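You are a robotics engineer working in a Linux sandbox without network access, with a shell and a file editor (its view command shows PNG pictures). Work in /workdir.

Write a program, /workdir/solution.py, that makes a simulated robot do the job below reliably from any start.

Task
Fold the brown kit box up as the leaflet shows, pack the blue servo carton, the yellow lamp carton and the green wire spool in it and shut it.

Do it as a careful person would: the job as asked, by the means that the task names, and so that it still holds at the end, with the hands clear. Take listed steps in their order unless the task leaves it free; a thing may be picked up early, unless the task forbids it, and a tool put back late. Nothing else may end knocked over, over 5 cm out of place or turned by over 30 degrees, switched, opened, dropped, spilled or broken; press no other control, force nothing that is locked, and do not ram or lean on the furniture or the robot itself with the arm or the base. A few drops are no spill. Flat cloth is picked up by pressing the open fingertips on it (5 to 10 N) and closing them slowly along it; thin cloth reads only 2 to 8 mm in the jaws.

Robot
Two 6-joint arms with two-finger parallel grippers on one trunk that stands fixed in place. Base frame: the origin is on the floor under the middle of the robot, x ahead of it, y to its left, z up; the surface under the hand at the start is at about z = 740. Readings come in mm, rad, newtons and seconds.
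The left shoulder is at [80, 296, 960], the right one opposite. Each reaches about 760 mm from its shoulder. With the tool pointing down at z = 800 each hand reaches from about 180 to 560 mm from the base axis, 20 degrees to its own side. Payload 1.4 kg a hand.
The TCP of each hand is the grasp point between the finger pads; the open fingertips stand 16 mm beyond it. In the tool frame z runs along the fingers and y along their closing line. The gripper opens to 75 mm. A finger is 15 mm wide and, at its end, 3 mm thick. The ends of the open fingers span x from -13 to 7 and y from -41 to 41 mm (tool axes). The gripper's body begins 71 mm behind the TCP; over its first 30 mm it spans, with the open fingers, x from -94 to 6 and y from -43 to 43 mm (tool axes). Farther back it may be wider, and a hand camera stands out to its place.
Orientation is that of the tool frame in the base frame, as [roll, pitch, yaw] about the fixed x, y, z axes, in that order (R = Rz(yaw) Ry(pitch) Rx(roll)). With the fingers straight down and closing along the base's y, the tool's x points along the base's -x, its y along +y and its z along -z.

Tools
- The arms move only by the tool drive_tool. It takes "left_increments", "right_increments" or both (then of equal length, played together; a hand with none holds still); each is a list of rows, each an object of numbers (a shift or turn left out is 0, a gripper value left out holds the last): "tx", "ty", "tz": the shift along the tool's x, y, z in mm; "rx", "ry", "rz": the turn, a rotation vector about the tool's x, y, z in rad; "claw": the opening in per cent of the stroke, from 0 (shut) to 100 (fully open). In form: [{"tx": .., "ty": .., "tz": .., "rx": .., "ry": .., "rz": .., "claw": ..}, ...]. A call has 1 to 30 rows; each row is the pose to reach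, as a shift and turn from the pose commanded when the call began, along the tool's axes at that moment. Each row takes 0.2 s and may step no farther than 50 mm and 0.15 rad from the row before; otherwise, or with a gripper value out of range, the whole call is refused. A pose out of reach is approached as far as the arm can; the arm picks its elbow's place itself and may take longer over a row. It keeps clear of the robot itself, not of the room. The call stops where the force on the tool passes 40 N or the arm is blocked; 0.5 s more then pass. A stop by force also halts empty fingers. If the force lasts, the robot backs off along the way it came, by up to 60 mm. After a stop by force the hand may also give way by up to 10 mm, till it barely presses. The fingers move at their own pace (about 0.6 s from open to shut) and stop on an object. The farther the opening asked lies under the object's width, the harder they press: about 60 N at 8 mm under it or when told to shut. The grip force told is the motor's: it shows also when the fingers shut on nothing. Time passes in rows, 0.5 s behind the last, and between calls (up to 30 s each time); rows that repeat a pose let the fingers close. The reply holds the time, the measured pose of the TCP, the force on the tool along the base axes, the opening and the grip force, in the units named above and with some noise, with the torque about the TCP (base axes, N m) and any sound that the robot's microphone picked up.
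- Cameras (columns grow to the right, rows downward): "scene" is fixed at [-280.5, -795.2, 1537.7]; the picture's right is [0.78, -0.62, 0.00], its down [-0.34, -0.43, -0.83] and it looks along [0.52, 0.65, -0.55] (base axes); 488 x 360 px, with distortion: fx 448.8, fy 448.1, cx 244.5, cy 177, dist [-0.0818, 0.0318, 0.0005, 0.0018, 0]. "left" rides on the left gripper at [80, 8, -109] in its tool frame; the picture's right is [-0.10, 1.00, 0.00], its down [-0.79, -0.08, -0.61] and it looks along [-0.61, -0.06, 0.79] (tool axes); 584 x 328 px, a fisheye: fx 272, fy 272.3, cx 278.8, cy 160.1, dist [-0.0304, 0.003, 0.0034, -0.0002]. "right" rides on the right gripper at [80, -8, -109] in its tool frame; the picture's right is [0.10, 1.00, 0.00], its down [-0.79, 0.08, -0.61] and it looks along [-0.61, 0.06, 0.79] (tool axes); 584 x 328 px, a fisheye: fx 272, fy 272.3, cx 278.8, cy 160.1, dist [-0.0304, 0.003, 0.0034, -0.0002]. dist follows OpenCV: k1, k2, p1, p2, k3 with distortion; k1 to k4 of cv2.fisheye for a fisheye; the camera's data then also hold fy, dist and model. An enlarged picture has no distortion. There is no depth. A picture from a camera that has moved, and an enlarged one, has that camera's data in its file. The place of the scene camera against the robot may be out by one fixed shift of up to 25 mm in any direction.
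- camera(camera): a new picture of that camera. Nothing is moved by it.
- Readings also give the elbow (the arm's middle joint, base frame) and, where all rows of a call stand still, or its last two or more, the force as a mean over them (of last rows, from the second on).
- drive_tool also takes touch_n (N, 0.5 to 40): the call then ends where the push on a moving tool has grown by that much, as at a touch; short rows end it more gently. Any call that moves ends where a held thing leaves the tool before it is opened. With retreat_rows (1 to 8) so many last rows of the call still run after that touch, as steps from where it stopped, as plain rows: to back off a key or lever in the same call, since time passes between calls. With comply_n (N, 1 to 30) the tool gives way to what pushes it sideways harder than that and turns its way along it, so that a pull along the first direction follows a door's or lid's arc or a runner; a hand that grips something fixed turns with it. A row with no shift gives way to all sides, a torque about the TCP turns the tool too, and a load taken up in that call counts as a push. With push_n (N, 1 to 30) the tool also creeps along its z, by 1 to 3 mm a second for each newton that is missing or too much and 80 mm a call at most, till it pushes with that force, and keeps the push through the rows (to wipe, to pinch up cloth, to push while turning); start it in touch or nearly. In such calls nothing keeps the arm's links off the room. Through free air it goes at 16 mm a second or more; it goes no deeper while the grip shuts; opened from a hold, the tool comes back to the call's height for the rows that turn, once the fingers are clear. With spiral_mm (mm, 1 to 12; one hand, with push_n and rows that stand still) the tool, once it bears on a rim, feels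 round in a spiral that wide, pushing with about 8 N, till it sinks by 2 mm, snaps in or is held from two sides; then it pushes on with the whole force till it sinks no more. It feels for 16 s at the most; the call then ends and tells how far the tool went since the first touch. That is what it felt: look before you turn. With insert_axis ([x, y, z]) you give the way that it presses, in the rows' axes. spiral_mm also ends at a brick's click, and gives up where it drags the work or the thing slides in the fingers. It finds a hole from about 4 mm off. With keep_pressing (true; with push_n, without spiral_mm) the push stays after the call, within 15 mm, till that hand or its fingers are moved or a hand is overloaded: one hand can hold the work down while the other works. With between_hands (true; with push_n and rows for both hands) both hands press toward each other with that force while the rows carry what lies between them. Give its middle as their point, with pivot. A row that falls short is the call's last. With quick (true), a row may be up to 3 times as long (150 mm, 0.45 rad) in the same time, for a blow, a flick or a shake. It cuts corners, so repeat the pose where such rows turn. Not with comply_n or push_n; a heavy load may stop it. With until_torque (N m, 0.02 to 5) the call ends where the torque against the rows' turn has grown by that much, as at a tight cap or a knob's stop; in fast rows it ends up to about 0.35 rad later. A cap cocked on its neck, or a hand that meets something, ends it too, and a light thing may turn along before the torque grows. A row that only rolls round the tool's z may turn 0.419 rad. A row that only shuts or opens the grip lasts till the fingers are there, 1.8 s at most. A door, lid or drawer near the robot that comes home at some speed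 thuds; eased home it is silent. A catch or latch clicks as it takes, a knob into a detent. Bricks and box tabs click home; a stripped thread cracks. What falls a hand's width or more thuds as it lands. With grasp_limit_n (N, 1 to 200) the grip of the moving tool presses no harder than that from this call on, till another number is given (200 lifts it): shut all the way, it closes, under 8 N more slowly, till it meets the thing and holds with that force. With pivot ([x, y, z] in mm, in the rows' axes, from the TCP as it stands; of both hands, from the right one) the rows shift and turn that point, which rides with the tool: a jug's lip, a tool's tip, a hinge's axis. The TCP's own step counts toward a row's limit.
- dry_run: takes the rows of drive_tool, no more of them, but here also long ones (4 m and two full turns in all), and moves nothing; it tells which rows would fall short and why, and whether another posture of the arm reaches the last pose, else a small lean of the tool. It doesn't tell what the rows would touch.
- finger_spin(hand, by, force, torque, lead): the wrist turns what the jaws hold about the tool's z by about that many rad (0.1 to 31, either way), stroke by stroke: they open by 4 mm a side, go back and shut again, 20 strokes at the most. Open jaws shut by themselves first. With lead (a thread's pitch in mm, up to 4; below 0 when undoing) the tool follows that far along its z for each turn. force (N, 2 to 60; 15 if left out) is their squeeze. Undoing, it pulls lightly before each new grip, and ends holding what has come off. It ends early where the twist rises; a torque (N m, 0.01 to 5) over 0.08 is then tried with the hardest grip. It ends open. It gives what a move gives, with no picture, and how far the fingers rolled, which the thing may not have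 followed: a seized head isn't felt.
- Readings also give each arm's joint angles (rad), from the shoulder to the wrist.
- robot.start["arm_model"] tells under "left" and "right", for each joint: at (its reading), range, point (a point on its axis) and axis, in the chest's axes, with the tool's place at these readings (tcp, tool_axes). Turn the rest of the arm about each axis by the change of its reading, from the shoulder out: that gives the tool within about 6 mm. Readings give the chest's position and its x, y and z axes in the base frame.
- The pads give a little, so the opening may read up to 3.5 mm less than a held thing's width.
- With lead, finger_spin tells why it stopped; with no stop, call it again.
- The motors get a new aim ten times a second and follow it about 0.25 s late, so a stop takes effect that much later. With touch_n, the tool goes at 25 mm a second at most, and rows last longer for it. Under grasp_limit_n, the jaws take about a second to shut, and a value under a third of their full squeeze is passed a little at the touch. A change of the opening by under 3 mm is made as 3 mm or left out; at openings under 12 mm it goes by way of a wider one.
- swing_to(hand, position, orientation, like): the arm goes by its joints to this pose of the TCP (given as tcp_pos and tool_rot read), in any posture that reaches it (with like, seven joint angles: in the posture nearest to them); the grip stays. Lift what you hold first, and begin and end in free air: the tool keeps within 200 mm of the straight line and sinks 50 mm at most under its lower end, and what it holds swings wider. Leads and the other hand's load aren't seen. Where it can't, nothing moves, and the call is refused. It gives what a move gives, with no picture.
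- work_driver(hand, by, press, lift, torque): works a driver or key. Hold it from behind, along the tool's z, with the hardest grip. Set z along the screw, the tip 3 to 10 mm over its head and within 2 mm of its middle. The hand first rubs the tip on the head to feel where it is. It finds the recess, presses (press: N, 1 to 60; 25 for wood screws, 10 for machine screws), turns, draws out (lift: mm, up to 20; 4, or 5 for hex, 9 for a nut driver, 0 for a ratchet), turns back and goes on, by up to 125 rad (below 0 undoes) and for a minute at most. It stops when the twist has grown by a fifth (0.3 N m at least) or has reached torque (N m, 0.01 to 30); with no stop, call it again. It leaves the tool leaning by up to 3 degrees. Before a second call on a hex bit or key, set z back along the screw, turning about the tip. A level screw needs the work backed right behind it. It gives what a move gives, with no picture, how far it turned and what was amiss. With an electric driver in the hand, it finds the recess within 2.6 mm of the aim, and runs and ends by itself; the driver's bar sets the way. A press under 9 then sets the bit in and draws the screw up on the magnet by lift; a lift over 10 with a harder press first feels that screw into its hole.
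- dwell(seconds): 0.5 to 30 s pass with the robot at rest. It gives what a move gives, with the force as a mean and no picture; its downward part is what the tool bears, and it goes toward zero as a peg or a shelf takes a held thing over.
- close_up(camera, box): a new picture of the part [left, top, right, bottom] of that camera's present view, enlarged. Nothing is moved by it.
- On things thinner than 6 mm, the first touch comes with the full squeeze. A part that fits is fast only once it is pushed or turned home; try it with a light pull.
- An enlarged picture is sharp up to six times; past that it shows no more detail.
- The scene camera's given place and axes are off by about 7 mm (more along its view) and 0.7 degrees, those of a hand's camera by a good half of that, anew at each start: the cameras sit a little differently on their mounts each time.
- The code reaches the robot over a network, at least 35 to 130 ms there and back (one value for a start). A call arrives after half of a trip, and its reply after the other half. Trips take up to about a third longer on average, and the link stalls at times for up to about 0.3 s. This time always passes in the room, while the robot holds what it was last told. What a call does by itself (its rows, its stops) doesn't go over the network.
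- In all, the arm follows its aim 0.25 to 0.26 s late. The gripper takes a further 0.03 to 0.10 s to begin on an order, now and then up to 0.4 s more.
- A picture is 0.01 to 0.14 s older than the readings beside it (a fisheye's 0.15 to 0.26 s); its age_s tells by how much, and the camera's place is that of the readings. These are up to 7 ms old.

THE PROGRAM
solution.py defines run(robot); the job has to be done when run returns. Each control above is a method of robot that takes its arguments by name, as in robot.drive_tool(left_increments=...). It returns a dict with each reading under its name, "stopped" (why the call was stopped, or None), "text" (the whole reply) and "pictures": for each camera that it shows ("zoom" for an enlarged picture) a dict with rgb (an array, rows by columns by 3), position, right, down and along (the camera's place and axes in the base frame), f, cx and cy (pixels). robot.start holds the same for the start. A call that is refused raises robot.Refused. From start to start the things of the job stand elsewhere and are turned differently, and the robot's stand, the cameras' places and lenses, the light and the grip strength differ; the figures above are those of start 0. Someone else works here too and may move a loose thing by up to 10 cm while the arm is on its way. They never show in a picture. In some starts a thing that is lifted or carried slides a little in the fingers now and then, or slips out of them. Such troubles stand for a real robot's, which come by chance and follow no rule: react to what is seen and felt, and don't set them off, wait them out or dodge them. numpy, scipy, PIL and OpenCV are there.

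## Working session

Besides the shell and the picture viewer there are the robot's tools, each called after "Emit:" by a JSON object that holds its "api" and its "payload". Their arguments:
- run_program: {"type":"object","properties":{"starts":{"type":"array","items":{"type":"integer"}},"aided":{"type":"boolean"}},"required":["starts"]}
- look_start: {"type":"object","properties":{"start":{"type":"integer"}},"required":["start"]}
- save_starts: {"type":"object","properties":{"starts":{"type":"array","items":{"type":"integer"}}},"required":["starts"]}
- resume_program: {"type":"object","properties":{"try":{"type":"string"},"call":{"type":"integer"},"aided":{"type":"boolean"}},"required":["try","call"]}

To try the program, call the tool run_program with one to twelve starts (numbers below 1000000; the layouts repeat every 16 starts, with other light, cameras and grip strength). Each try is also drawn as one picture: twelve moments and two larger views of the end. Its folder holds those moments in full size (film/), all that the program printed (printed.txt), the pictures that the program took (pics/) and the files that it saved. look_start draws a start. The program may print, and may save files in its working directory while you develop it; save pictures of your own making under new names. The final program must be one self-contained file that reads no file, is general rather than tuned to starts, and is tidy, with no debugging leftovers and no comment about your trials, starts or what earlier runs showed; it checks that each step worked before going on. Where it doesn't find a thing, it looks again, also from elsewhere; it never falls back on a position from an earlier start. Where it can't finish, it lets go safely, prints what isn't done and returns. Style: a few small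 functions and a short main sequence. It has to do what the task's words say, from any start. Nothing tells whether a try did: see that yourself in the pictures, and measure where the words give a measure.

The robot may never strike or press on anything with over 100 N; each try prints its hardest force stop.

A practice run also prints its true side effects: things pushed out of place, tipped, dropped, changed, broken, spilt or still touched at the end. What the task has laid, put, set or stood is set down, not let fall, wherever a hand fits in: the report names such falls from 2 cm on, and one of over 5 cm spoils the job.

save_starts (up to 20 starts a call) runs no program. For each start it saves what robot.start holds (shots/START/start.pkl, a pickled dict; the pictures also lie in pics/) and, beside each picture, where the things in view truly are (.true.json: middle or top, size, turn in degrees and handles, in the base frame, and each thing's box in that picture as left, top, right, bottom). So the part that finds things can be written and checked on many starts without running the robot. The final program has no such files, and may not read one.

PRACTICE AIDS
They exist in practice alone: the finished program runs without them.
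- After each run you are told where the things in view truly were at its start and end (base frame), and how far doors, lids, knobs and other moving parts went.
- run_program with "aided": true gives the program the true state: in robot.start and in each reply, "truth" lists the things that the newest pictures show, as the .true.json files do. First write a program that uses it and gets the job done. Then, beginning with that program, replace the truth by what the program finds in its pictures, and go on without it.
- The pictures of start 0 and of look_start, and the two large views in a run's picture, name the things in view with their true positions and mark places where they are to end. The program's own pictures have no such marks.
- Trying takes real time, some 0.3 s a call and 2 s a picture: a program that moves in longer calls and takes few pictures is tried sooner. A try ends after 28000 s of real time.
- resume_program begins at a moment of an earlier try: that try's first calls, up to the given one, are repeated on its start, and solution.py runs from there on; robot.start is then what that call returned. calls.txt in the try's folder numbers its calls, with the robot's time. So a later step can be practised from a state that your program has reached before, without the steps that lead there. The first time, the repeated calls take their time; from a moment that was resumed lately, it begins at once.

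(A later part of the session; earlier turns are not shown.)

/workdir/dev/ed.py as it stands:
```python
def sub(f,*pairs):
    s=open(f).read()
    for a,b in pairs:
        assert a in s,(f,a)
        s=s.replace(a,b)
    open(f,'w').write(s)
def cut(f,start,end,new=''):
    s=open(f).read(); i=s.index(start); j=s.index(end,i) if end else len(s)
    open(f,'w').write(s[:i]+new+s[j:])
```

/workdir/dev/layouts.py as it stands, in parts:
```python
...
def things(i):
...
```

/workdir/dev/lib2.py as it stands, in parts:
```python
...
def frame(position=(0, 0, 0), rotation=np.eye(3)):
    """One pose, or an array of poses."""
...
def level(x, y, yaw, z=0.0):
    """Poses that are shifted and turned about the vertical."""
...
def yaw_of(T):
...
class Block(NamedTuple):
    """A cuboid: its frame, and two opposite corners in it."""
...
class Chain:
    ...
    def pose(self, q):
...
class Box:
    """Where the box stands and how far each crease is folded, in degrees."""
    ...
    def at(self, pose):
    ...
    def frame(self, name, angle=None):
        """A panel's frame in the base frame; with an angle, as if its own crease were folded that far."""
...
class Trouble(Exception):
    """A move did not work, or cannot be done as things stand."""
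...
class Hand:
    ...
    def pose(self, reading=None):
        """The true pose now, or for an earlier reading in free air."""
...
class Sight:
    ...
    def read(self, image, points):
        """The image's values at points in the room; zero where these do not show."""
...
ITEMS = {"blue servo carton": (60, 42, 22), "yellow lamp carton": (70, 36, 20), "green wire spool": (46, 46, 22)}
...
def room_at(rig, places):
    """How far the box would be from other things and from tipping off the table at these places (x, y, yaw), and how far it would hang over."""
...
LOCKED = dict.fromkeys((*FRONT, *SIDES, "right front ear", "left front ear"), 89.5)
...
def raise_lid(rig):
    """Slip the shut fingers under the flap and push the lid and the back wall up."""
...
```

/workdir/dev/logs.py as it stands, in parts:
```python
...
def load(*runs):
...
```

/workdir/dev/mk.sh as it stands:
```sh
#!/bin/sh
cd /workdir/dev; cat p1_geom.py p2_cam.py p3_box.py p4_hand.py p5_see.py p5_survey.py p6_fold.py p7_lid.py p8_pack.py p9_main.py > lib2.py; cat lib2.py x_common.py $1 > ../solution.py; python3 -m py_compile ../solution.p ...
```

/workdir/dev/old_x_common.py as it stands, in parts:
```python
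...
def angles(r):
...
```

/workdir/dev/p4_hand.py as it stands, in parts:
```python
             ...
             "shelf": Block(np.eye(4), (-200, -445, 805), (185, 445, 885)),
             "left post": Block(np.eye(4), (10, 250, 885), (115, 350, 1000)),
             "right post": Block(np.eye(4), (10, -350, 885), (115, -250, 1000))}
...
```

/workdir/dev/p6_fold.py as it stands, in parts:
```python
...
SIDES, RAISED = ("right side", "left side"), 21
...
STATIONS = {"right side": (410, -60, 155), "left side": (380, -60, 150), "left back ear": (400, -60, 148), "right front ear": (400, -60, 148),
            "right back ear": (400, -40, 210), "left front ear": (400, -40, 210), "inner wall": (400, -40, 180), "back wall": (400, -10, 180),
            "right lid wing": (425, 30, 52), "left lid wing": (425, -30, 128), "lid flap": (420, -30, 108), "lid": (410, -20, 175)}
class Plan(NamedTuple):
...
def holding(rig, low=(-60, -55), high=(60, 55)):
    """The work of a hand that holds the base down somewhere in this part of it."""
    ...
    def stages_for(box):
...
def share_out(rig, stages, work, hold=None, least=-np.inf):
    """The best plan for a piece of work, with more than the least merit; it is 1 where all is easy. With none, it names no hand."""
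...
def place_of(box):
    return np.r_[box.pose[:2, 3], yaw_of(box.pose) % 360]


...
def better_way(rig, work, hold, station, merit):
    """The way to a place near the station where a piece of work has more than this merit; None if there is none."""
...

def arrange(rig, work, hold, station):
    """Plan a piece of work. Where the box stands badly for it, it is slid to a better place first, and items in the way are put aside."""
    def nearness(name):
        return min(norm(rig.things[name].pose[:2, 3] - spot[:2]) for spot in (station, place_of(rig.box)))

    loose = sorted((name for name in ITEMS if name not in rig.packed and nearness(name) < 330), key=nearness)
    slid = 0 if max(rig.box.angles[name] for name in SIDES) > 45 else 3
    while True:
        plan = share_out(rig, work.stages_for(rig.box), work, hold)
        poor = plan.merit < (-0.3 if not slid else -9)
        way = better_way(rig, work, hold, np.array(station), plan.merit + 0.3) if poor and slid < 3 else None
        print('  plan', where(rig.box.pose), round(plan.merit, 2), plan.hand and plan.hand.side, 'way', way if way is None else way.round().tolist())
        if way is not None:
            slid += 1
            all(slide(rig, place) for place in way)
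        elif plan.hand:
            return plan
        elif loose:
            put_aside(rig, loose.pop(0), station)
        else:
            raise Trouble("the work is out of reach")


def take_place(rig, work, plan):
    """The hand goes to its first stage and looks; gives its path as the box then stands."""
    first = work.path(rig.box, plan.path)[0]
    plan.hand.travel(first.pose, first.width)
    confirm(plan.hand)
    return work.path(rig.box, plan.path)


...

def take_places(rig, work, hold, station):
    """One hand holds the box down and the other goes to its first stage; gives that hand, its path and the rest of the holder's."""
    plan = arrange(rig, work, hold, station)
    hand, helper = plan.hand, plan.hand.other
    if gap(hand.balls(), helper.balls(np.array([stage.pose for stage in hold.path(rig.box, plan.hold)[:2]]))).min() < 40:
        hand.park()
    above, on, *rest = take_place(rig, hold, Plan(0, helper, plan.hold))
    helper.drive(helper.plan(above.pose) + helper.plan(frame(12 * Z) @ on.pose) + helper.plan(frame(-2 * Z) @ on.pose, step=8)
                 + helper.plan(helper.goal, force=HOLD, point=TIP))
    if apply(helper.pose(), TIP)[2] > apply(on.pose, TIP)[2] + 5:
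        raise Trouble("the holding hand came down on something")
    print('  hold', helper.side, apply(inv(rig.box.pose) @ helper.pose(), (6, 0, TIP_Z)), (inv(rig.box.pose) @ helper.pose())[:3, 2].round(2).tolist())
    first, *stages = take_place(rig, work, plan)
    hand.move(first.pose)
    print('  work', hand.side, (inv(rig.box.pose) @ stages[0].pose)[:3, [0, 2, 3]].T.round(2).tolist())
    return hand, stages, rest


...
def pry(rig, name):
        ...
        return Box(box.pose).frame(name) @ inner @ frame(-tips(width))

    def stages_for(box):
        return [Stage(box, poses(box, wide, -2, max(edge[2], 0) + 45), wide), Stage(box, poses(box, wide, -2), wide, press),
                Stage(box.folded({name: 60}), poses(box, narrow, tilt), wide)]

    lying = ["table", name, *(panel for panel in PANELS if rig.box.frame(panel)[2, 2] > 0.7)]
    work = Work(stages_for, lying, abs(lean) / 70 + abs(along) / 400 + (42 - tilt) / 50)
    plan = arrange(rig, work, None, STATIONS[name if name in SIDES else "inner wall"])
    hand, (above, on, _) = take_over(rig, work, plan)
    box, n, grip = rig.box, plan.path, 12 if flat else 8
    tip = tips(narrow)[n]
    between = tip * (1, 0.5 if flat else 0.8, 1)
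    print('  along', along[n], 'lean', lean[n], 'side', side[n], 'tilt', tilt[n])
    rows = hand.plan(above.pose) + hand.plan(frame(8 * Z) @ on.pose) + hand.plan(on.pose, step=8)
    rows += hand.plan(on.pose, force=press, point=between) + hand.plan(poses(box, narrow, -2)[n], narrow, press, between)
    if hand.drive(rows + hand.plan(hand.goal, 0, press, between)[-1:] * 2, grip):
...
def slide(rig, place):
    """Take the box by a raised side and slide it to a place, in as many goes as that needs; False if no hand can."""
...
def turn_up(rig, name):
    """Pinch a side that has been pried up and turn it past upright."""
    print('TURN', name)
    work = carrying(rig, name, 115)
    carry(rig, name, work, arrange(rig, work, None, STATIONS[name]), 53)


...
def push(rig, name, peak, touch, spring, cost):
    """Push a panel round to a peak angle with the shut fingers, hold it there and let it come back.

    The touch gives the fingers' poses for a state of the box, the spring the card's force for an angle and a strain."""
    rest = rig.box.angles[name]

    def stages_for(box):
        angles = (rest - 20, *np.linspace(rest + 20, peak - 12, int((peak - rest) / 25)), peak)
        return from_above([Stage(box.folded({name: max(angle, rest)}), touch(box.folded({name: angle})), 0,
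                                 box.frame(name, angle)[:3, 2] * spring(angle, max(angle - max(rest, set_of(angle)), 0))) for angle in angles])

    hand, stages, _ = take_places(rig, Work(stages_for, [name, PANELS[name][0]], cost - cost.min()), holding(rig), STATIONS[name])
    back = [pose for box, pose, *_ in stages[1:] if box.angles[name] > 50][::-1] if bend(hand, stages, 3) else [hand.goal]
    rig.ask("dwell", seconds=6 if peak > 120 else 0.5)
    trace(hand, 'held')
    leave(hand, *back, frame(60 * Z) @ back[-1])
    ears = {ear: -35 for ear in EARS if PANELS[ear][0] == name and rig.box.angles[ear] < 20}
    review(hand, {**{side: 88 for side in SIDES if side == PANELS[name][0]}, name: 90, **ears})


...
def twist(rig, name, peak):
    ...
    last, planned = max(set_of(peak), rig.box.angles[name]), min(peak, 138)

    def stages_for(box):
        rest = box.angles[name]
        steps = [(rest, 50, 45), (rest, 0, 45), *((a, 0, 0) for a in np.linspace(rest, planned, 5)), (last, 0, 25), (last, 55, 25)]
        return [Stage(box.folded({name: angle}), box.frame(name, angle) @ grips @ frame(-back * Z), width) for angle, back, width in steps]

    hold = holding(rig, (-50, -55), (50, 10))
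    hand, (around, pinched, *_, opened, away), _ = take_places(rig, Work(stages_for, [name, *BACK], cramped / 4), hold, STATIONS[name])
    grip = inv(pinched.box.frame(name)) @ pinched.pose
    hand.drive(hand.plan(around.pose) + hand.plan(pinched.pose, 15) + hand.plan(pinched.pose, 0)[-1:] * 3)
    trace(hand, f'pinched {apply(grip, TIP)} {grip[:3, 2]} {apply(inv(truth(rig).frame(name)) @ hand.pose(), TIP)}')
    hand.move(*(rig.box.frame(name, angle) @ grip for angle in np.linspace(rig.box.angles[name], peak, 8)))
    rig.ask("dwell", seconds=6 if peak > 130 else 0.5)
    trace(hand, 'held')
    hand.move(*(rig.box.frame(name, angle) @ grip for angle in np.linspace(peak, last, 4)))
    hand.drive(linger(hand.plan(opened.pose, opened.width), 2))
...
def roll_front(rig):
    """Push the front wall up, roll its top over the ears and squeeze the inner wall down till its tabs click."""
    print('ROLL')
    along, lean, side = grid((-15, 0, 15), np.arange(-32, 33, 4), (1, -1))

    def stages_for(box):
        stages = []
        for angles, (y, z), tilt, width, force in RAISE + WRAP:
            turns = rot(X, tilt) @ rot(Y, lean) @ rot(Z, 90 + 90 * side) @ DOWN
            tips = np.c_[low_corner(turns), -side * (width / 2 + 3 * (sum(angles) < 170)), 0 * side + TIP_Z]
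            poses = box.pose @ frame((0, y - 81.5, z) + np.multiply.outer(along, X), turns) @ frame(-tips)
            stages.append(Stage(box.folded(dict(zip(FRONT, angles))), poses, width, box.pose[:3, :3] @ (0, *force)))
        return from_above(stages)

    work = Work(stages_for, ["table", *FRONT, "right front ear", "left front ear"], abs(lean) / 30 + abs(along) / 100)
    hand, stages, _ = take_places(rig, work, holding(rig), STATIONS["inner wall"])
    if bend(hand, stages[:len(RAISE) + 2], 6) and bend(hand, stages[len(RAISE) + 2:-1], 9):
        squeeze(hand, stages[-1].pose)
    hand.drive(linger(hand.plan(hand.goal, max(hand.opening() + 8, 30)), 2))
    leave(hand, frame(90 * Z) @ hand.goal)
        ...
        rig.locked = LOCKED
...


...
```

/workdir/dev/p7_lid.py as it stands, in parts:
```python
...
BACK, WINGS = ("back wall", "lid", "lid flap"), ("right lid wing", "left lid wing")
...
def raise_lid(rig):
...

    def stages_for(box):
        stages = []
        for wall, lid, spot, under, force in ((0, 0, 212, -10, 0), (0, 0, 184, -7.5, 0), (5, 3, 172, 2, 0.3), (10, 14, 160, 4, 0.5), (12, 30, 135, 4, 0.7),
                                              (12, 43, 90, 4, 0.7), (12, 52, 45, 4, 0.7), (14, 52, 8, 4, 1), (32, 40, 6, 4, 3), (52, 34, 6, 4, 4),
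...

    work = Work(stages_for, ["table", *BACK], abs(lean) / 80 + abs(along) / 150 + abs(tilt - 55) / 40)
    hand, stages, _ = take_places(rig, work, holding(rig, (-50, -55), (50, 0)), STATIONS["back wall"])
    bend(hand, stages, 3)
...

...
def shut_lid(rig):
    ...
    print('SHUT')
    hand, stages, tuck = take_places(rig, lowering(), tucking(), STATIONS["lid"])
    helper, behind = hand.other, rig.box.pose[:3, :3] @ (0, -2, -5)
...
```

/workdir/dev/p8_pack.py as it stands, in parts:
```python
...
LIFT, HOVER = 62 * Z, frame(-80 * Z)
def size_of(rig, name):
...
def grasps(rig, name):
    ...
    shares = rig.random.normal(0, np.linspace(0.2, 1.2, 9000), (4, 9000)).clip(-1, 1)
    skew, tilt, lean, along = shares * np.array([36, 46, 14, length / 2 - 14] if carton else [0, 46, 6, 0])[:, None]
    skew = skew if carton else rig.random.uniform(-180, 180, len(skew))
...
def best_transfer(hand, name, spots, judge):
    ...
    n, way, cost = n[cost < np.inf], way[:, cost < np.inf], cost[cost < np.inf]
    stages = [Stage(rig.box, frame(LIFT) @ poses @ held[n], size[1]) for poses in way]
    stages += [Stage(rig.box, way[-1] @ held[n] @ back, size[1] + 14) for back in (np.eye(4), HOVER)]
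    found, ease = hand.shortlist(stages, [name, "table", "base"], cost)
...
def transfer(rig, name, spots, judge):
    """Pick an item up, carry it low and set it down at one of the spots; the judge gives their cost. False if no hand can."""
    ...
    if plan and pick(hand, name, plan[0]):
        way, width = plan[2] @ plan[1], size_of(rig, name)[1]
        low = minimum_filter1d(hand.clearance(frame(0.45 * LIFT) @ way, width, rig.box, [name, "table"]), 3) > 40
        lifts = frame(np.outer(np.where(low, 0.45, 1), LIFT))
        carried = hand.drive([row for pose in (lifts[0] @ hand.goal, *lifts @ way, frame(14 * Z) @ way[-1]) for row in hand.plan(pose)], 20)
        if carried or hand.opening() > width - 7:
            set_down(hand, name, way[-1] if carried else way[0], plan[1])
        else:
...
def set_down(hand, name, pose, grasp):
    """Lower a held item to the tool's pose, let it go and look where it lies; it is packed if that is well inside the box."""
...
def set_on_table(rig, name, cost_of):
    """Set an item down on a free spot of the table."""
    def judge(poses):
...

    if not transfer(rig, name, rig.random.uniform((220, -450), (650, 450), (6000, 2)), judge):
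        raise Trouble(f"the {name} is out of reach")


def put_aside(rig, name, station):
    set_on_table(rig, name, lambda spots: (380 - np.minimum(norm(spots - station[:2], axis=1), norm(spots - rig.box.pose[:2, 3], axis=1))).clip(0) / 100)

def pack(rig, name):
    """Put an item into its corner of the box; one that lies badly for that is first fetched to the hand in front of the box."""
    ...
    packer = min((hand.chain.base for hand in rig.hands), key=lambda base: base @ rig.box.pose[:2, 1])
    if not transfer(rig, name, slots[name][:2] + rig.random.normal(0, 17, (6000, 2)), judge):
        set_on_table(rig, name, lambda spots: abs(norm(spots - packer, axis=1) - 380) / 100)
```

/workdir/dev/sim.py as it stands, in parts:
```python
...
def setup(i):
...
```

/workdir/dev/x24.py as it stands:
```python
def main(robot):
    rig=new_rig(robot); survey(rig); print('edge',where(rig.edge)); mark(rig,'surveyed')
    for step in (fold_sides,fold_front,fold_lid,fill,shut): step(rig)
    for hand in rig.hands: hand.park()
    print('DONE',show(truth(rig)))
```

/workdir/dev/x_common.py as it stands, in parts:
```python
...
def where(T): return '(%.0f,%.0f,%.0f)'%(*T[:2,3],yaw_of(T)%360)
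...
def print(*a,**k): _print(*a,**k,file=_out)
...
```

```bash
cd /workdir/dev; export OMP_NUM_THREADS=1; cat > e2.py <<'EOF'
from ed import *
sub('p8_pack.py',('''    """Set an item down on a free spot of the table."""''','''    """Set an item down on a free spot of the table; False if no hand can."""'''),
('''    if not transfer(rig, name, rig.random.uniform((220, -450), (650, 450), (6000, 2)), judge):
        raise Trouble(f"the {name} is out of reach")
''','''    return transfer(rig, name, rig.random.uniform((220, -450), (650, 450), (6000, 2)), judge)
'''),
("[36, 46, 14, length / 2 - 14]","[40, 47, 14, length / 2 - 14]"))
cut('p8_pack.py','def put_aside','def pack(','''def clear_round(rig, spot, but=None):
    """Put the loose item that lies nearest to a spot aside, away from there and from the box."""
    def cost_of(spots):
        return (380 - np.minimum(norm(spots - spot[:2], axis=1), norm(spots - rig.box.pose[:2, 3], axis=1))).clip(0) / 100

    loose = [(cost_of(rig.things[name].pose[None, :2, 3])[0], name) for name in ITEMS if name not in (but, *rig.packed)]
    if not any(cost > 0.5 and set_on_table(rig, name, cost_of) for cost, name in sorted(loose, reverse=True)):
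        raise Trouble("the work is out of reach")


''')
cut('p8_pack.py','    if not transfer(rig, name, slots',None,'''    if not (transfer(rig, name, slots[name][:2] + rig.random.normal(0, 17, (6000, 2)), judge)
            or set_on_table(rig, name, lambda spots: abs(norm(spots - packer, axis=1) - 380) / 100)):
        clear_round(rig, rig.things[name].pose[:3, 3], name)
''')
cut('p6_fold.py','    def nearness(name):','def take_place(','''    slid = 0 if max(rig.box.angles[name] for name in SIDES) > 45 else 3
    for _ in range(8):
        plan = share_out(rig, work.stages_for(rig.box), work, hold)
        poor = plan.merit < (-0.3 if not slid else -9)
        way = better_way(rig, work, hold, np.array(station), plan.merit + 0.3) if poor and slid < 3 else None
        print('  plan', where(rig.box.pose), round(plan.merit, 2), plan.hand and plan.hand.side, 'way', way if way is None else way.round().tolist())
        if way is not None:
            slid += 1
            all(slide(rig, place) for place in way)
        elif plan.hand:
            return plan
        else:
            clear_round(rig, np.array(station))
    raise Trouble("the work is out of reach")


''')
EOF
python3 e2.py; ./mk.sh x24.py; (timeout 560 python3 sim.py 14 13 > o1.txt 2>&1 &); timeout 560 python3 sim.py 4 6 > o2.txt 2>&1; sleep 5; cat o1.txt o2.txt
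```

```text
14  PRrs:0.5l PRrs:0.5l PRrs:0.5l TUrs:-0.2l PUrs:-0.1l PRls:0.3r PRls:0.3r PRls:0.3r TUls:X>[383,-59,149]~:-0.2r PUls:-0.3r PUlbe:0.0r PUrfe:0.7l PUrbe:X>[380,10,196]~:0.2r PUlfe:-0.4l>[362,-31,201]~:-0.2l PRiw:X>[400,-40,180]~:0.7l PRiw:0.7l PRiw:0.7l RO:0.1l SE:1.0l PRlf:1.0r PRlf:1.0r PRlf:1.0r RAL:0.3r TWrlw:X>[443,55,47]~~:0.1l TWllw:X>[428,-30,130]~~:0.3r TWlf:X>[433,-24,109]~:0.4l:X>[410,-20,175]~~:0.6r Tb-1.13 Ty-inf Ty-inf Tg-0.47 Ty-inf Ty-inf Tg0.34 Ty-inf Ty-inf !TROUBLE the work is out of reach! Ty-inf Ty-inf !TROUBLE the work is out of reach! Ty-inf Ty-inf !TROUBLE the work is out of reach! Ty-inf Ty-inf !TROUBLE the work is out of reach! Ty-inf Ty-inf !TROUBLE the work is out of reach! !FAIL packing the yellow lamp carton! MARK end t828 cpu52
13  PRls:0.9r PRls:0.9r PRls:0.9r PRls:0.9r TUls:0.5r PUls:0.3r PRrs:X>[236,-187,117]~:-0.5r PRrs:-0.5r PRrs:-0.5r TUrs:X Tb-0.75:X>[327,-74,124]~:-0.9l PUrs:X Ty-0.34:X>[400,-44,135]~:0.2l PUlbe:-0.1r PUrfe:0.7l PUrbe:X Tg-1.07:X>[462,-53,137]~:-1.3l PUlfe:X>[341,-7,168]~:-0.1l PRiw:X>[389,-31,140]~:0.9l PRiw:0.8l PRiw:0.8l RO:-1.0l>[376,0,163]~:0.0l SE:1.0l PRlf:0.6r PRlf:0.6r PRlf:0.7r RAL:X Tg-0.78:X>[575,111,143]~~:-0.5r TWrlw:X>[430,22,48]~~:-0.1l TWllw:X>[427,-25,127]~~:-0.3r TWlf:-0.3l:X>[410,-18,175]~:-0.1r Tb-inf Tb-4.92 Tb-inf Tb-4.27 Tb-1.6 Ty-0.97 Tg-inf Tg-3.46 Tg-0.11 SH:-0.1r MARK end t968 cpu177
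4  PRrs:1.0r PRrs:1.0r PRrs:1.0r TUrs:0.1r PUrs:0.6l PRls:1.0r PRls:1.0r PRls:1.0r TUls:-0.2r PUls:X>[286,-137,144]~~:0.3r PUlbe:-0.8r PUrfe:0.1l PUrbe:X Tg-1.56:X Tg-1.55:X Tg-1.28:X Tg-1.24:X Tg-1.27:X Tg-1.08:X Tb-1.55:X Ty-2.94 !TROUBLE the work is out of reach! PUrbe:X>[438,60,166]~:-1.3r PUlfe:-1.6l>[304,-98,157]~:-1.1r PRiw:0.5r PRiw:0.5r PRiw:0.5r RO:X>[373,-8,166]~:0.2l SE:0.9l PRlf:0.9r PRlf:0.9r PRlf:0.9r RAL:X Tb-2.64:X Tb-1.83:X Tb-1.65:X Tb-2.1:X Tb-2.15:X Tb-1.83:X Tb-1.55:X Tb-1.63 !TROUBLE the work is out of reach! RAL:X Tb-1.61:X Tb-1.71:X Tb-1.92:X Tb-1.71:X Ty-1.83:X Ty-1.8:X Ty-1.57:X Tb-1.95 !TROUBLE the work is out of reach! RAL:X Tb-1.86:X Tb-1.78:X Tb-1.85:X Tb-1.69:X Tb-1.62:X Tb-1.7:X Tb-1.61:X Tb-1.65 !TROUBLE the work is out of reach! RAL:X Tb-1.69:X Tb-1.54:X Tb-1.59:X Tb-2.09:X Tb-2.12:X Tb-2.33:X Tb-2.26:X Tb-1.9 !TROUBLE the work is out of reach! !FAIL raising the back wall! MARK end t1091 cpu139
6  PRls:0.9r PRls:0.9r PRls:0.9r TUls:0.2r PUls:-0.1r PRrs:-0.1l PRrs:-0.0r PRrs:0.1r TUrs:X>[394,-43,168]~:0.2r PUrs:X>[418,-25,165]~:0.1l PUlbe:-0.8r>[361,-24,151]~:-0.0r PUrfe:0.7l PUrbe:X>[309,73,206]~~:-0.4r PUlfe:-0.3l PRiw:X>[383,-35,167]~~:0.8l PRiw:0.8l PRiw:0.8l RO:-0.4l>[390,-47,164]~:0.2l SE:1.0l PRlf:0.9r PRlf:0.9r PRlf:0.9r RAL:X>[390,-9,168]~:0.3r TWrlw:X>[430,32,52]~~~:-0.2l TWllw:X>[410,-20,131]~~:0.2r TWlf:X>[416,-31,107]~:0.4l:X>[410,-20,175]~:0.6r Tb-0.68 Ty-0.04 Tg0.84 SH:0.6r MARK end t908 cpu210
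```

```bash
cd /workdir/dev; cat > t46.py <<'EOF'
import pickle,sys,cv2,numpy as np
I=[]
for i in sys.argv[1:]:
    L=pickle.load(open(f'sim_{i}.pkl','rb')); L=(L+[L[-1]]*4)[:4]; I.append(np.hstack(L))
cv2.imwrite('/workdir/v/a.png',np.vstack(I))
EOF
python3 t46.py 4 13; grep -n "RAISE" -B12 -A6 sim_4.txt | head -50 | cut -c1-160; ls /workdir/shots/4/pics
```

```text
97-SEAT
98-  plan (373,-8,166) 0.95 left way None
99-MARK front t617 cpu83
100-PRY lid flap
101-  plan (373,-8,166) 0.87 right way None
102-  along 19.33333333333333 lean -6 side 1 tilt 42
103-PRY lid flap
104-  plan (373,-8,166) 0.87 right way None
105-  along 19.33333333333333 lean -6 side 1 tilt 42
106-PRY lid flap
107-  plan (373,-8,166) 0.87 right way None
108-  along 19.33333333333333 lean -6 side 1 tilt 42
109:RAISE LID
110-  plan (373,-8,166) -inf None way None
111-TRANSFER blue servo carton -2.64 left ([[-0.59, 0.24, -0.77], [17.09, -2.54, 21.01]], '(580,99,131)')
112-  close [0. 0. 0.] 0 [ 0.   1.6 -2.5]
113-  plan (373,-8,166) -inf None way None
114-TRANSFER blue servo carton -1.83 left ([[-0.43, 0.0, -0.9], [7.06, -0.04, 20.41]], '(580,73,140)')
115-  close [0. 0. 0.] 0 [ 0.1 -1.4 -2. ]
--
123-TRANSFER blue servo carton -2.15 left ([[-0.67, -0.11, -0.73], [7.28, 1.17, 19.77]], '(580,123,157)')
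124-  close [0. 0. 0.] 0 [-0.1 -1.5 -2. ]
125-  plan (373,-8,166) -inf None way None
126-TRANSFER blue servo carton -1.83 left ([[-0.45, 0.05, -0.89], [3.67, -0.45, 21.59]], '(537,152,111)')
127-  close [0. 0. 0.] 0 [ 0.3 -1.5 -1.8]
128-  plan (373,-8,166) -inf None way None
129-TRANSFER blue servo carton -1.55 left ([[-0.32, 0.07, -0.94], [3.66, -0.71, 21.3]], '(548,158,126)')
130-  close [0. 0. 0.] 0 [-1.2 -0.8 -3.1]
131-  plan (373,-8,166) -inf None way None
132-TRANSFER blue servo carton -1.63 left ([[-0.52, -0.0, -0.86], [7.49, -0.01, 20.52]], '(554,149,112)')
133-  close [0. 0. 0.] 0 [ 0.4 -1.3 -1.7]
134-TROUBLE the work is out of reach
135:RAISE LID
136-  plan (373,-8,166) -inf None way None
137-TRANSFER blue servo carton -1.61 left ([[-0.45, 0.05, -0.89], [5.87, -0.55, 21.08]], '(571,126,144)')
138-  close [0. 0. 0.] 0 [ 0.3 -1.2 -1.9]
139-  plan (373,-8,166) -inf None way None
140-TRANSFER blue servo carton -1.71 left ([[-0.69, -0.01, -0.73], [10.29, 0.15, 19.56]], '(585,57,151)')
141-  close [0. 0. 0.] 0 [ 0.4 -1.4 -1.6]
--
149-TRANSFER yellow lamp carton -1.83 right ([[-0.62, 0.09, -0.78], [9.22, -1.08, 19.15]], '(621,-124,228)')
150-  close [0. 0. 0.] 0 [-1.1  1.1 -2.5]
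151-  plan (373,-8,166) -inf None way None
152-TRANSFER yellow lamp carton -1.8 right ([[-0.55, 0.02, -0.84], [7.79, -0.1, 19.85]], '(638,-97,213)')
153-  close [0. 0. 0.] 0 [ 0.1  1.4 -2. ]
154-  plan (373,-8,166) -inf None way None
155-TRANSFER yellow lamp carton -1.57 right ([[-0.67, -0.07, -0.74], [12.44, 0.82, 19.62]], '(649,-157,186)')
156-  close [0. 0. 0.] 0 [-1.1  1.2 -2.6]
157-  plan (373,-8,166) -inf None way None
158-TRANSFER blue servo carton -1.95 left ([[-0.69, -0.01, -0.73], [10.89, 0.05, 20.01]], '(562,133,170)')
000_left.json
000_left.png
000_left.true.json
000_right.json
000_right.png
000_right.true.json
000_scene.json
000_scene.png
000_scene.true.json
```

View /workdir/v/a.png

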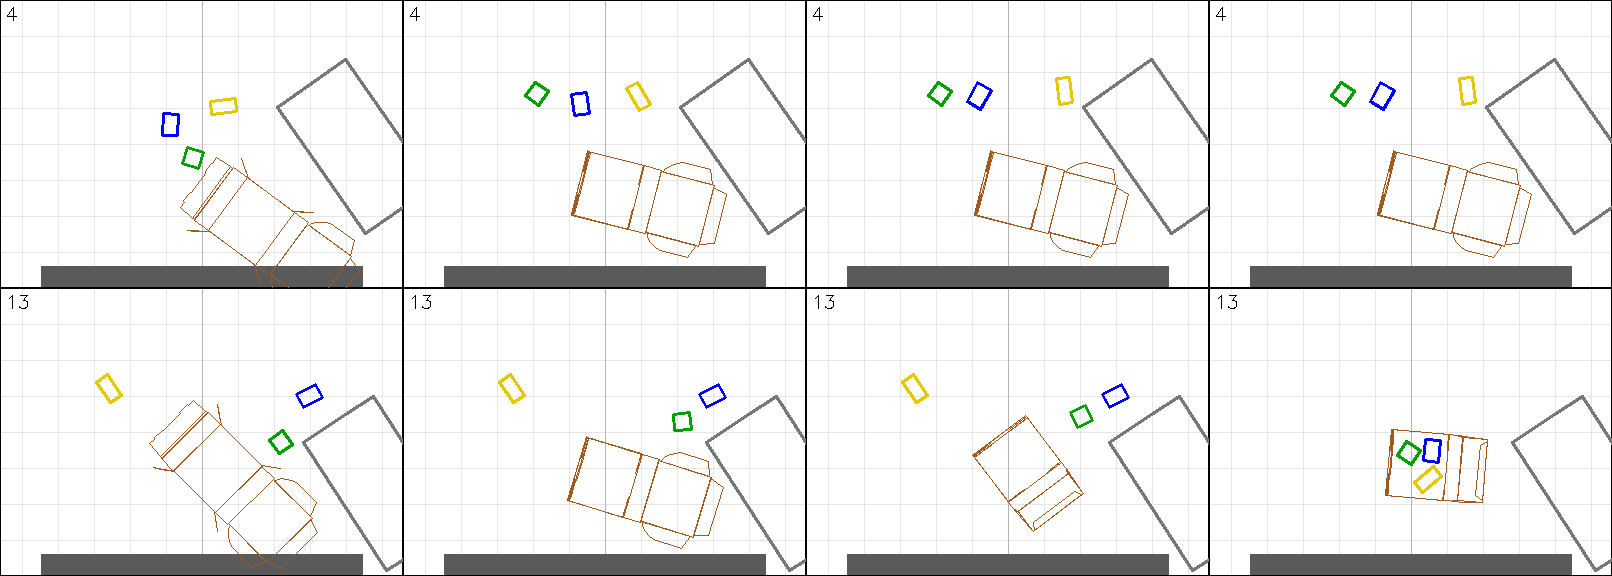

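View /workdir/shots/4/pics/000_scene.png

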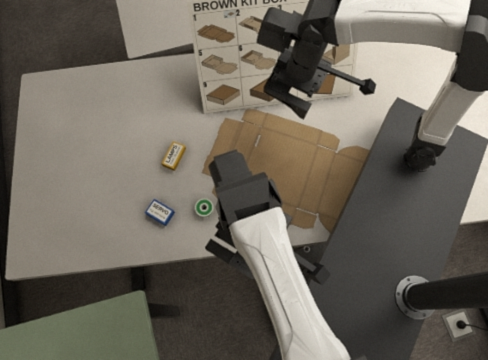

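```bash
cd /workdir/dev; export OMP_NUM_THREADS=1; cat > t47.py <<'EOF'
from sim import *
i=int(sys.argv[1]); rig=setup(i)
for n in ITEMS: del rig.things[n]
rig.locked=LOCKED; rig.box=Box(level(373,-8,166,740),{**LOCKED,'left back ear':90,'right back ear':90,'lid flap':27})
got=[]
S.take_places=lambda rig,work,hold,station:(got.append((work,hold)),1/0)
try: raise_lid(rig)
except ZeroDivisionError: pass
work,hold=got[0]; R=np.random.default_rng(1); P=R.uniform((300,-150,100),(620,250,230),(1500,3)); free,over=room_at(rig,P); print((free>14).sum()); out=[]
b=rig.box
for p in P[free>14][:260]:
    rig.box=b.at(level(*p,740)); pl=share_out(rig,work.stages_for(rig.box),work,hold)
    if pl.hand: out.append((round(pl.merit,2),p.round().tolist(),pl.hand.side[0]))
for o in sorted(out)[::-1]: print(o)
EOF
time python3 t47.py 4
```

```text
363
(np.float64(0.3), [584.0, 143.0, 153.0], 'r')
(np.float64(0.23), [605.0, 125.0, 149.0], 'r')
(np.float64(0.23), [553.0, 120.0, 155.0], 'r')
(np.float64(0.19), [565.0, 114.0, 153.0], 'r')
(np.float64(0.16), [538.0, 121.0, 158.0], 'r')
(np.float64(0.09), [607.0, 171.0, 160.0], 'r')
(np.float64(0.08), [611.0, 118.0, 150.0], 'r')
(np.float64(0.01), [618.0, 107.0, 151.0], 'r')
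(np.float64(-0.03), [532.0, 112.0, 156.0], 'r')
(np.float64(-0.16), [608.0, 151.0, 144.0], 'r')
(np.float64(-0.26), [597.0, 117.0, 157.0], 'r')
(np.float64(-0.41), [534.0, 72.0, 147.0], 'r')
(np.float64(-0.52), [498.0, 98.0, 157.0], 'r')
(np.float64(-0.54), [615.0, 163.0, 139.0], 'r')
(np.float64(-0.55), [592.0, 56.0, 139.0], 'r')
(np.float64(-0.57), [605.0, 117.0, 140.0], 'r')
(np.float64(-0.65), [609.0, 118.0, 160.0], 'r')
(np.float64(-0.88), [597.0, 194.0, 140.0], 'r')
(np.float64(-0.89), [597.0, 162.0, 168.0], 'r')
real	0m8.211s
user	0m7.072s
sys	0m1.103s
```

```bash
cd /workdir/dev; export OMP_NUM_THREADS=1; cat > e2.py <<'EOF'
from ed import *
import re
cut('p6_fold.py','def arrange(','def take_place(','''def arrange(rig, work, hold, panel):
    """Plan a piece of work on a panel. Where the box stands badly for it, it is slid toward the panel's station first;
    failing that, items are put aside, and then the station's mirror image is tried."""
    x, y, yaw = STATIONS[" ".join({"left": "right", "right": "left"}.get(word, word) for word in panel.split())]
    stations = sorted(np.array([STATIONS[panel], (x, -y, 180 - yaw)]), key=lambda station: abs(station[2] - place_of(rig.box)[2]))
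    slid, moved = 0 if max(rig.box.angles[name] for name in SIDES) > 45 else 3, []
    while stations:
        plan = share_out(rig, work.stages_for(rig.box), work, hold)
        poor = plan.merit < (-0.3 if not slid else -9)
        way = better_way(rig, work, hold, stations[0], plan.merit + 0.3) if poor and slid < 3 else None
        print('  plan', where(rig.box.pose), round(plan.merit, 2), plan.hand and plan.hand.side, 'way', way if way is None else way.round().tolist())
        if way is not None:
            slid += 1
            all(slide(rig, place) for place in way)
        elif plan.hand:
            return plan
        elif not clear_round(rig, stations[0], moved):
            stations.pop(0)
    raise Trouble("the work is out of reach")


''')
s=open('p6_fold.py').read()
s=s.replace('STATIONS[name if name in SIDES else "inner wall"]','name if name in SIDES else "inner wall"').replace('None, STATIONS[name])','None, name)').replace('holding(rig), STATIONS[name])','holding(rig), name)').replace('hold, STATIONS[name])','hold, name)').replace('STATIONS["inner wall"]','"inner wall"')
s=s.replace('def take_places(rig, work, hold, station):','def take_places(rig, work, hold, panel):').replace('plan = arrange(rig, work, hold, station)','plan = arrange(rig, work, hold, panel)').replace("yaw_of(box.pose) % 360]","(yaw_of(box.pose) + 90) % 360 - 90]")
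open('p6_fold.py','w').write(s)
sub('p7_lid.py',('STATIONS["back wall"]','"back wall"'),('STATIONS["lid"]','"lid"'),
("((0, 0, 212, -10, 0), (0, 0, 184, -7.5, 0),","((*sag, 212, -10, 0), (*sag, 184, -7.5, 0),"),
("        stages = []\n        for wall, lid, spot","        stages, sag = [], [min(box.angles[name], 0) for name in BACK[:2]]\n        for wall, lid, spot"))
sub('p9_main.py',('STATIONS["lid"]','"lid"'))
sub('p4_hand.py',('''             "left post"''','''             "trunk": Block(np.eye(4), (-200, -150, 0), (100, 150, 805)),
             "left post"'''))
cut('p8_pack.py','def clear_round','def pack(','''def clear_round(rig, spot, but):
    """Put the loose item that lies nearest to a spot aside, away from there and from the box; it joins those that are left out."""
    def cost_of(spots):
        return (380 - np.minimum(norm(spots - spot[:2], axis=1), norm(spots - rig.box.pose[:2, 3], axis=1))).clip(0) / 100

    for cost, name in sorted(((cost_of(rig.things[name].pose[None, :2, 3])[0], name) for name in ITEMS), reverse=True):
        if cost > 0.5 and name not in (*but, *rig.packed) and set_on_table(rig, name, cost_of):
            but.append(name)
            return True
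    return False


''')
sub('p8_pack.py',('''380) / 100)):
        clear_round(rig, rig.things[name].pose[:3, 3], name)
''','''380) / 100)
            or clear_round(rig, rig.things[name].pose[:3, 3], [name])):
        raise Trouble(f"the {name} is out of reach")
'''),
("for poses in way]\n","for poses in way[1:]]\n"),
("frame(0.45 * LIFT) @ way, width","frame(0.45 * LIFT) @ way, width"),
("way, width = plan[2] @ plan[1], size_of(rig, name)[1]","way, width = np.array([hand.goal, *plan[2][1:] @ plan[1]]), size_of(rig, name)[1]"),
("(lifts[0] @ hand.goal, *lifts @ way, frame(14 * Z) @ way[-1])","(*lifts @ way, frame(14 * Z) @ way[-1])"),
("            set_down(hand, name, way[-1] if carried else way[0], plan[1])","            set_down(hand, name, *((way[-1], plan[1]) if carried else (way[0], plan[0])))"))
EOF
python3 e2.py; ./mk.sh x24.py; grep -n "STATIONS" p*.py | cut -c1-120; (timeout 560 python3 sim.py 14 13 > o1.txt 2>&1 &); timeout 560 python3 sim.py 4 > o2.txt 2>&1; sleep 45; cat o1.txt o2.txt
```

```text
p6_fold.py:10:STATIONS = {"right side": (410, -60, 155), "left side": (380, -60, 150), "left back ear": (400, -60, 148),
p6_fold.py:114:    x, y, yaw = STATIONS[" ".join({"left": "right", "right": "left"}.get(word, word) for word in panel.sp
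p6_fold.py:115:    stations = sorted(np.array([STATIONS[panel], (x, -y, 180 - yaw)]), key=lambda station: abs(station[2]
14  PRrs:0.5l PRrs:0.5l PRrs:0.5l TUrs:-0.2l PUrs:-0.1l PRls:0.3r PRls:0.3r PRls:0.3r TUls:X>[383,-59,149]~:-0.2r PUls:-0.3r PUlbe:0.0r PUrfe:0.7l PUrbe:X>[380,10,196]~:0.2r PUlfe:-0.4l>[362,-31,201]~:-0.2l PRiw:X>[400,-40,180]~:0.7l PRiw:0.7l PRiw:0.7l RO:0.1l SE:1.0l PRlf:1.0r PRlf:1.0r PRlf:1.0r RAL:0.3r TWrlw:X>[443,55,47]~~:0.1l TWllw:X>[428,-30,130]~~:0.3r TWlf:X>[433,-24,109]~:0.4l:X>[410,-20,175]~~:0.6r Tb-1.04 Ty-3.81 Tg-0.08 SH:0.6r MARK end t875 cpu88
13  PRls:0.9r PRls:0.9r PRls:0.9r PRls:0.9r TUls:0.5r PUls:0.3r PRrs:X Tb-0.76:X Ty-1.3:X>[387,-74,138]~:1.0r PRrs:1.0r PRrs:1.0r TUrs:0.0r PUrs:X>[421,-39,129]~:0.2l PUlbe:-0.1r PUrfe:0.7l PUrbe:X Tg-0.74:X:X>[406,-16,37]~~~:0.1l PUlfe:0.9r PRiw:0.9r PRiw:0.9r PRiw:0.9r RO:X>[415,2,2]~:0.2r SE:1.0r PRlf:X>[407,-109,-30]~:0.8l PRlf:0.8l PRlf:0.7l RAL:-0.8l>[409,-9,3]~:0.5l TWrlw:X>[428,27,51]~:-0.0l TWllw:X>[430,-29,127]~~:0.2r TWlf:X>[432,-23,109]~:0.5l:X>[412,-12,176]~~:-0.1r Tb-1.23 Ty-inf Ty-3.6 Ty-3.12 Tg-inf Tg-3.03 Tg-inf Tg-3.24 Tg0.11 SH:-0.1r MARK end t933 cpu134
4  PRrs:1.0r PRrs:1.0r PRrs:1.0r TUrs:0.1r PUrs:0.6l PRls:1.0r PRls:1.0r PRls:1.0r TUls:-0.2r PUls:X>[286,-137,144]~:0.3r PUlbe:-0.8r PUrfe:0.1l PUrbe:X Tg-1.58:X Tb-0.62:X Ty-2.96:X:X !TROUBLE the work is out of reach! PUrbe:X Tg-1.32:X Ty-2.59:X Tb-0.55:X:X !TROUBLE the work is out of reach! PUrbe:X Tg-1.23:X Ty-1.93:X Tb-0.8:X:X !TROUBLE the work is out of reach! PUrbe:X Tg-1.31:X Ty-1.85:X Tb-0.6:X:X !TROUBLE the work is out of reach! PUrbe:X Tg-1.28:X Ty-1.76:X Tb-0.4:X:X !TROUBLE the work is out of reach! !TROUBLE folding the right back ear! PUrbe:X Tg-1.29:X Ty-2.09:X:X Tb-1.31:X>[602,36,66]~~:-1.4l PUlfe:X Ty-1.59:X>[459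,25,8]~:0.4r PRiw:0.7r PRiw:0.7r PRiw:0.7r RO:X>[416,13,-6]~:0.0r SE:1.0r PRlf:X>[389,-62,-45]~~:0.6l PRlf:0.5l PRlf:0.5l RAL:X>[401,-34,-1]~:0.5l TWrlw:X>[433,0,55]~:-0.2l TWllw:X>[430,-31,128]~~:0.5r TWlf:X>[433,-42,106]~:0.4l:X>[410,-12,176]~~:0.3r Tb-1.43 Ty-inf Ty-2.72 Ty-inf Ty-1.7 Ty-inf Ty-2.2 Ty-inf Ty-1.7 Ty-inf Ty-1.84 Ty-inf Ty-1.94 Ty-inf Ty-1.86 Ty-inf Ty-1.61 Ty-inf Ty-2.03 Ty-inf Ty-1.83 !FAIL packing the yellow lamp carton! MARK end t1241 cpu318
```

```bash
cd /workdir/dev; python3 t46.py 4 13; grep -n "TRANSFER" sim_4.txt | tail -24 | cut -c1-160
```

```text
113:TRANSFER yellow lamp carton -2.09 right ([[-0.6, -0.01, -0.8], [11.64, 0.22, 20.26]], '(607,-127,156)')
117:TRANSFER blue servo carton -1.31 left ([[-0.55, -0.08, -0.83], [9.88, 0.77, 21.15]], '(640,214,146)')
127:TRANSFER yellow lamp carton -1.59 right ([[-0.41, -0.19, -0.89], [10.53, 2.26, 19.36]], '(362,-297,102)')
196:TRANSFER blue servo carton -1.43 left ([[-0.49, 0.0, -0.87], [9.39, 0.02, 20.6]], '(443,-48,108)')
198:TRANSFER yellow lamp carton -inf left None
199:TRANSFER yellow lamp carton -2.72 right ([[-0.02, -0.06, -1.0], [0.19, 0.96, 19.98]], '(355,-273,141)')
201:TRANSFER yellow lamp carton -inf left None
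202:TRANSFER yellow lamp carton -1.7 right ([[0.14, 0.01, -0.99], [1.36, -0.03, 19.57]], '(308,-221,122)')
204:TRANSFER yellow lamp carton -inf left None
205:TRANSFER yellow lamp carton -2.2 right ([[0.24, 0.03, -0.97], [4.03, -0.08, 20.18]], '(310,-255,155)')
207:TRANSFER yellow lamp carton -inf left None
208:TRANSFER yellow lamp carton -1.7 right ([[0.21, 0.03, -0.98], [-0.96, -0.37, 20.55]], '(303,-264,149)')
210:TRANSFER yellow lamp carton -inf left None
211:TRANSFER yellow lamp carton -1.84 right ([[0.17, -0.03, -0.98], [-0.94, 0.38, 20.44]], '(329,-266,155)')
213:TRANSFER yellow lamp carton -inf left None
214:TRANSFER yellow lamp carton -1.94 right ([[-0.01, 0.07, -1.0], [-1.62, -0.71, 20.26]], '(328,-267,157)')
216:TRANSFER yellow lamp carton -inf left None
217:TRANSFER yellow lamp carton -1.86 right ([[0.17, -0.0, -0.98], [-4.33, 0.15, 20.12]], '(289,-244,146)')
219:TRANSFER yellow lamp carton -inf left None
220:TRANSFER yellow lamp carton -1.61 right ([[0.32, -0.02, -0.95], [-4.17, 0.17, 20.29]], '(320,-234,157)')
222:TRANSFER yellow lamp carton -inf left None
223:TRANSFER yellow lamp carton -2.03 right ([[0.19, -0.03, -0.98], [-0.73, 0.1, 19.95]], '(318,-236,146)')
225:TRANSFER yellow lamp carton -inf left None
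226:TRANSFER yellow lamp carton -1.83 right ([[0.23, -0.08, -0.97], [-0.39, 0.76, 21.24]], '(265,-210,127)')
```

View /workdir/v/a.png

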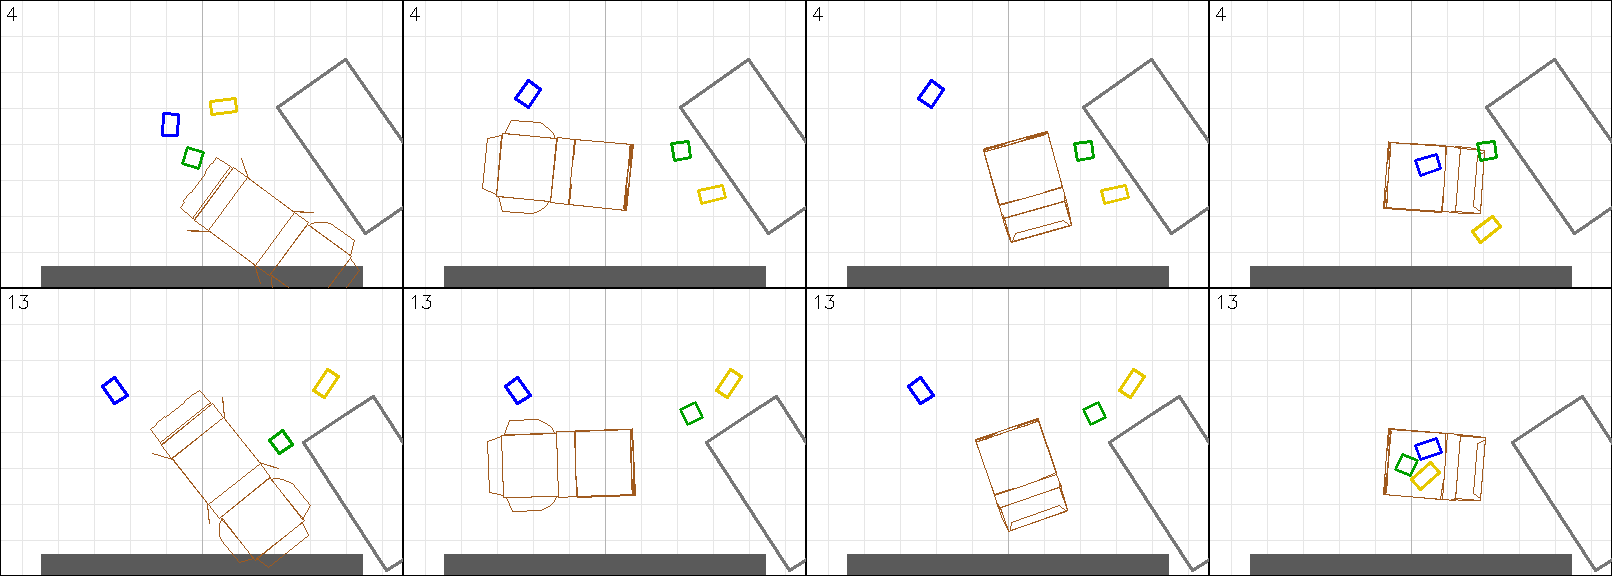

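```bash
ls /workdir/runs/068_start2 /workdir/runs/068_start2/film
```

```text
/workdir/runs/068_start2:
calls.txt
dev.txt
end.pkl
film
film.png
front.pkl
log.pkl
packed.pkl
pics
pried.pkl
printed.txt
raised.pkl
sides.pkl
solution.py
surveyed.pkl
wings.pkl

/workdir/runs/068_start2/film:
00_0s.png
01_58s.png
02_114s.png
03_192s.png
04_298s.png
05_425s.png
06_663s.png
07_871s.png
08_1114s.png
09_1377s.png
10_1641s.png
11_1940s.png
```

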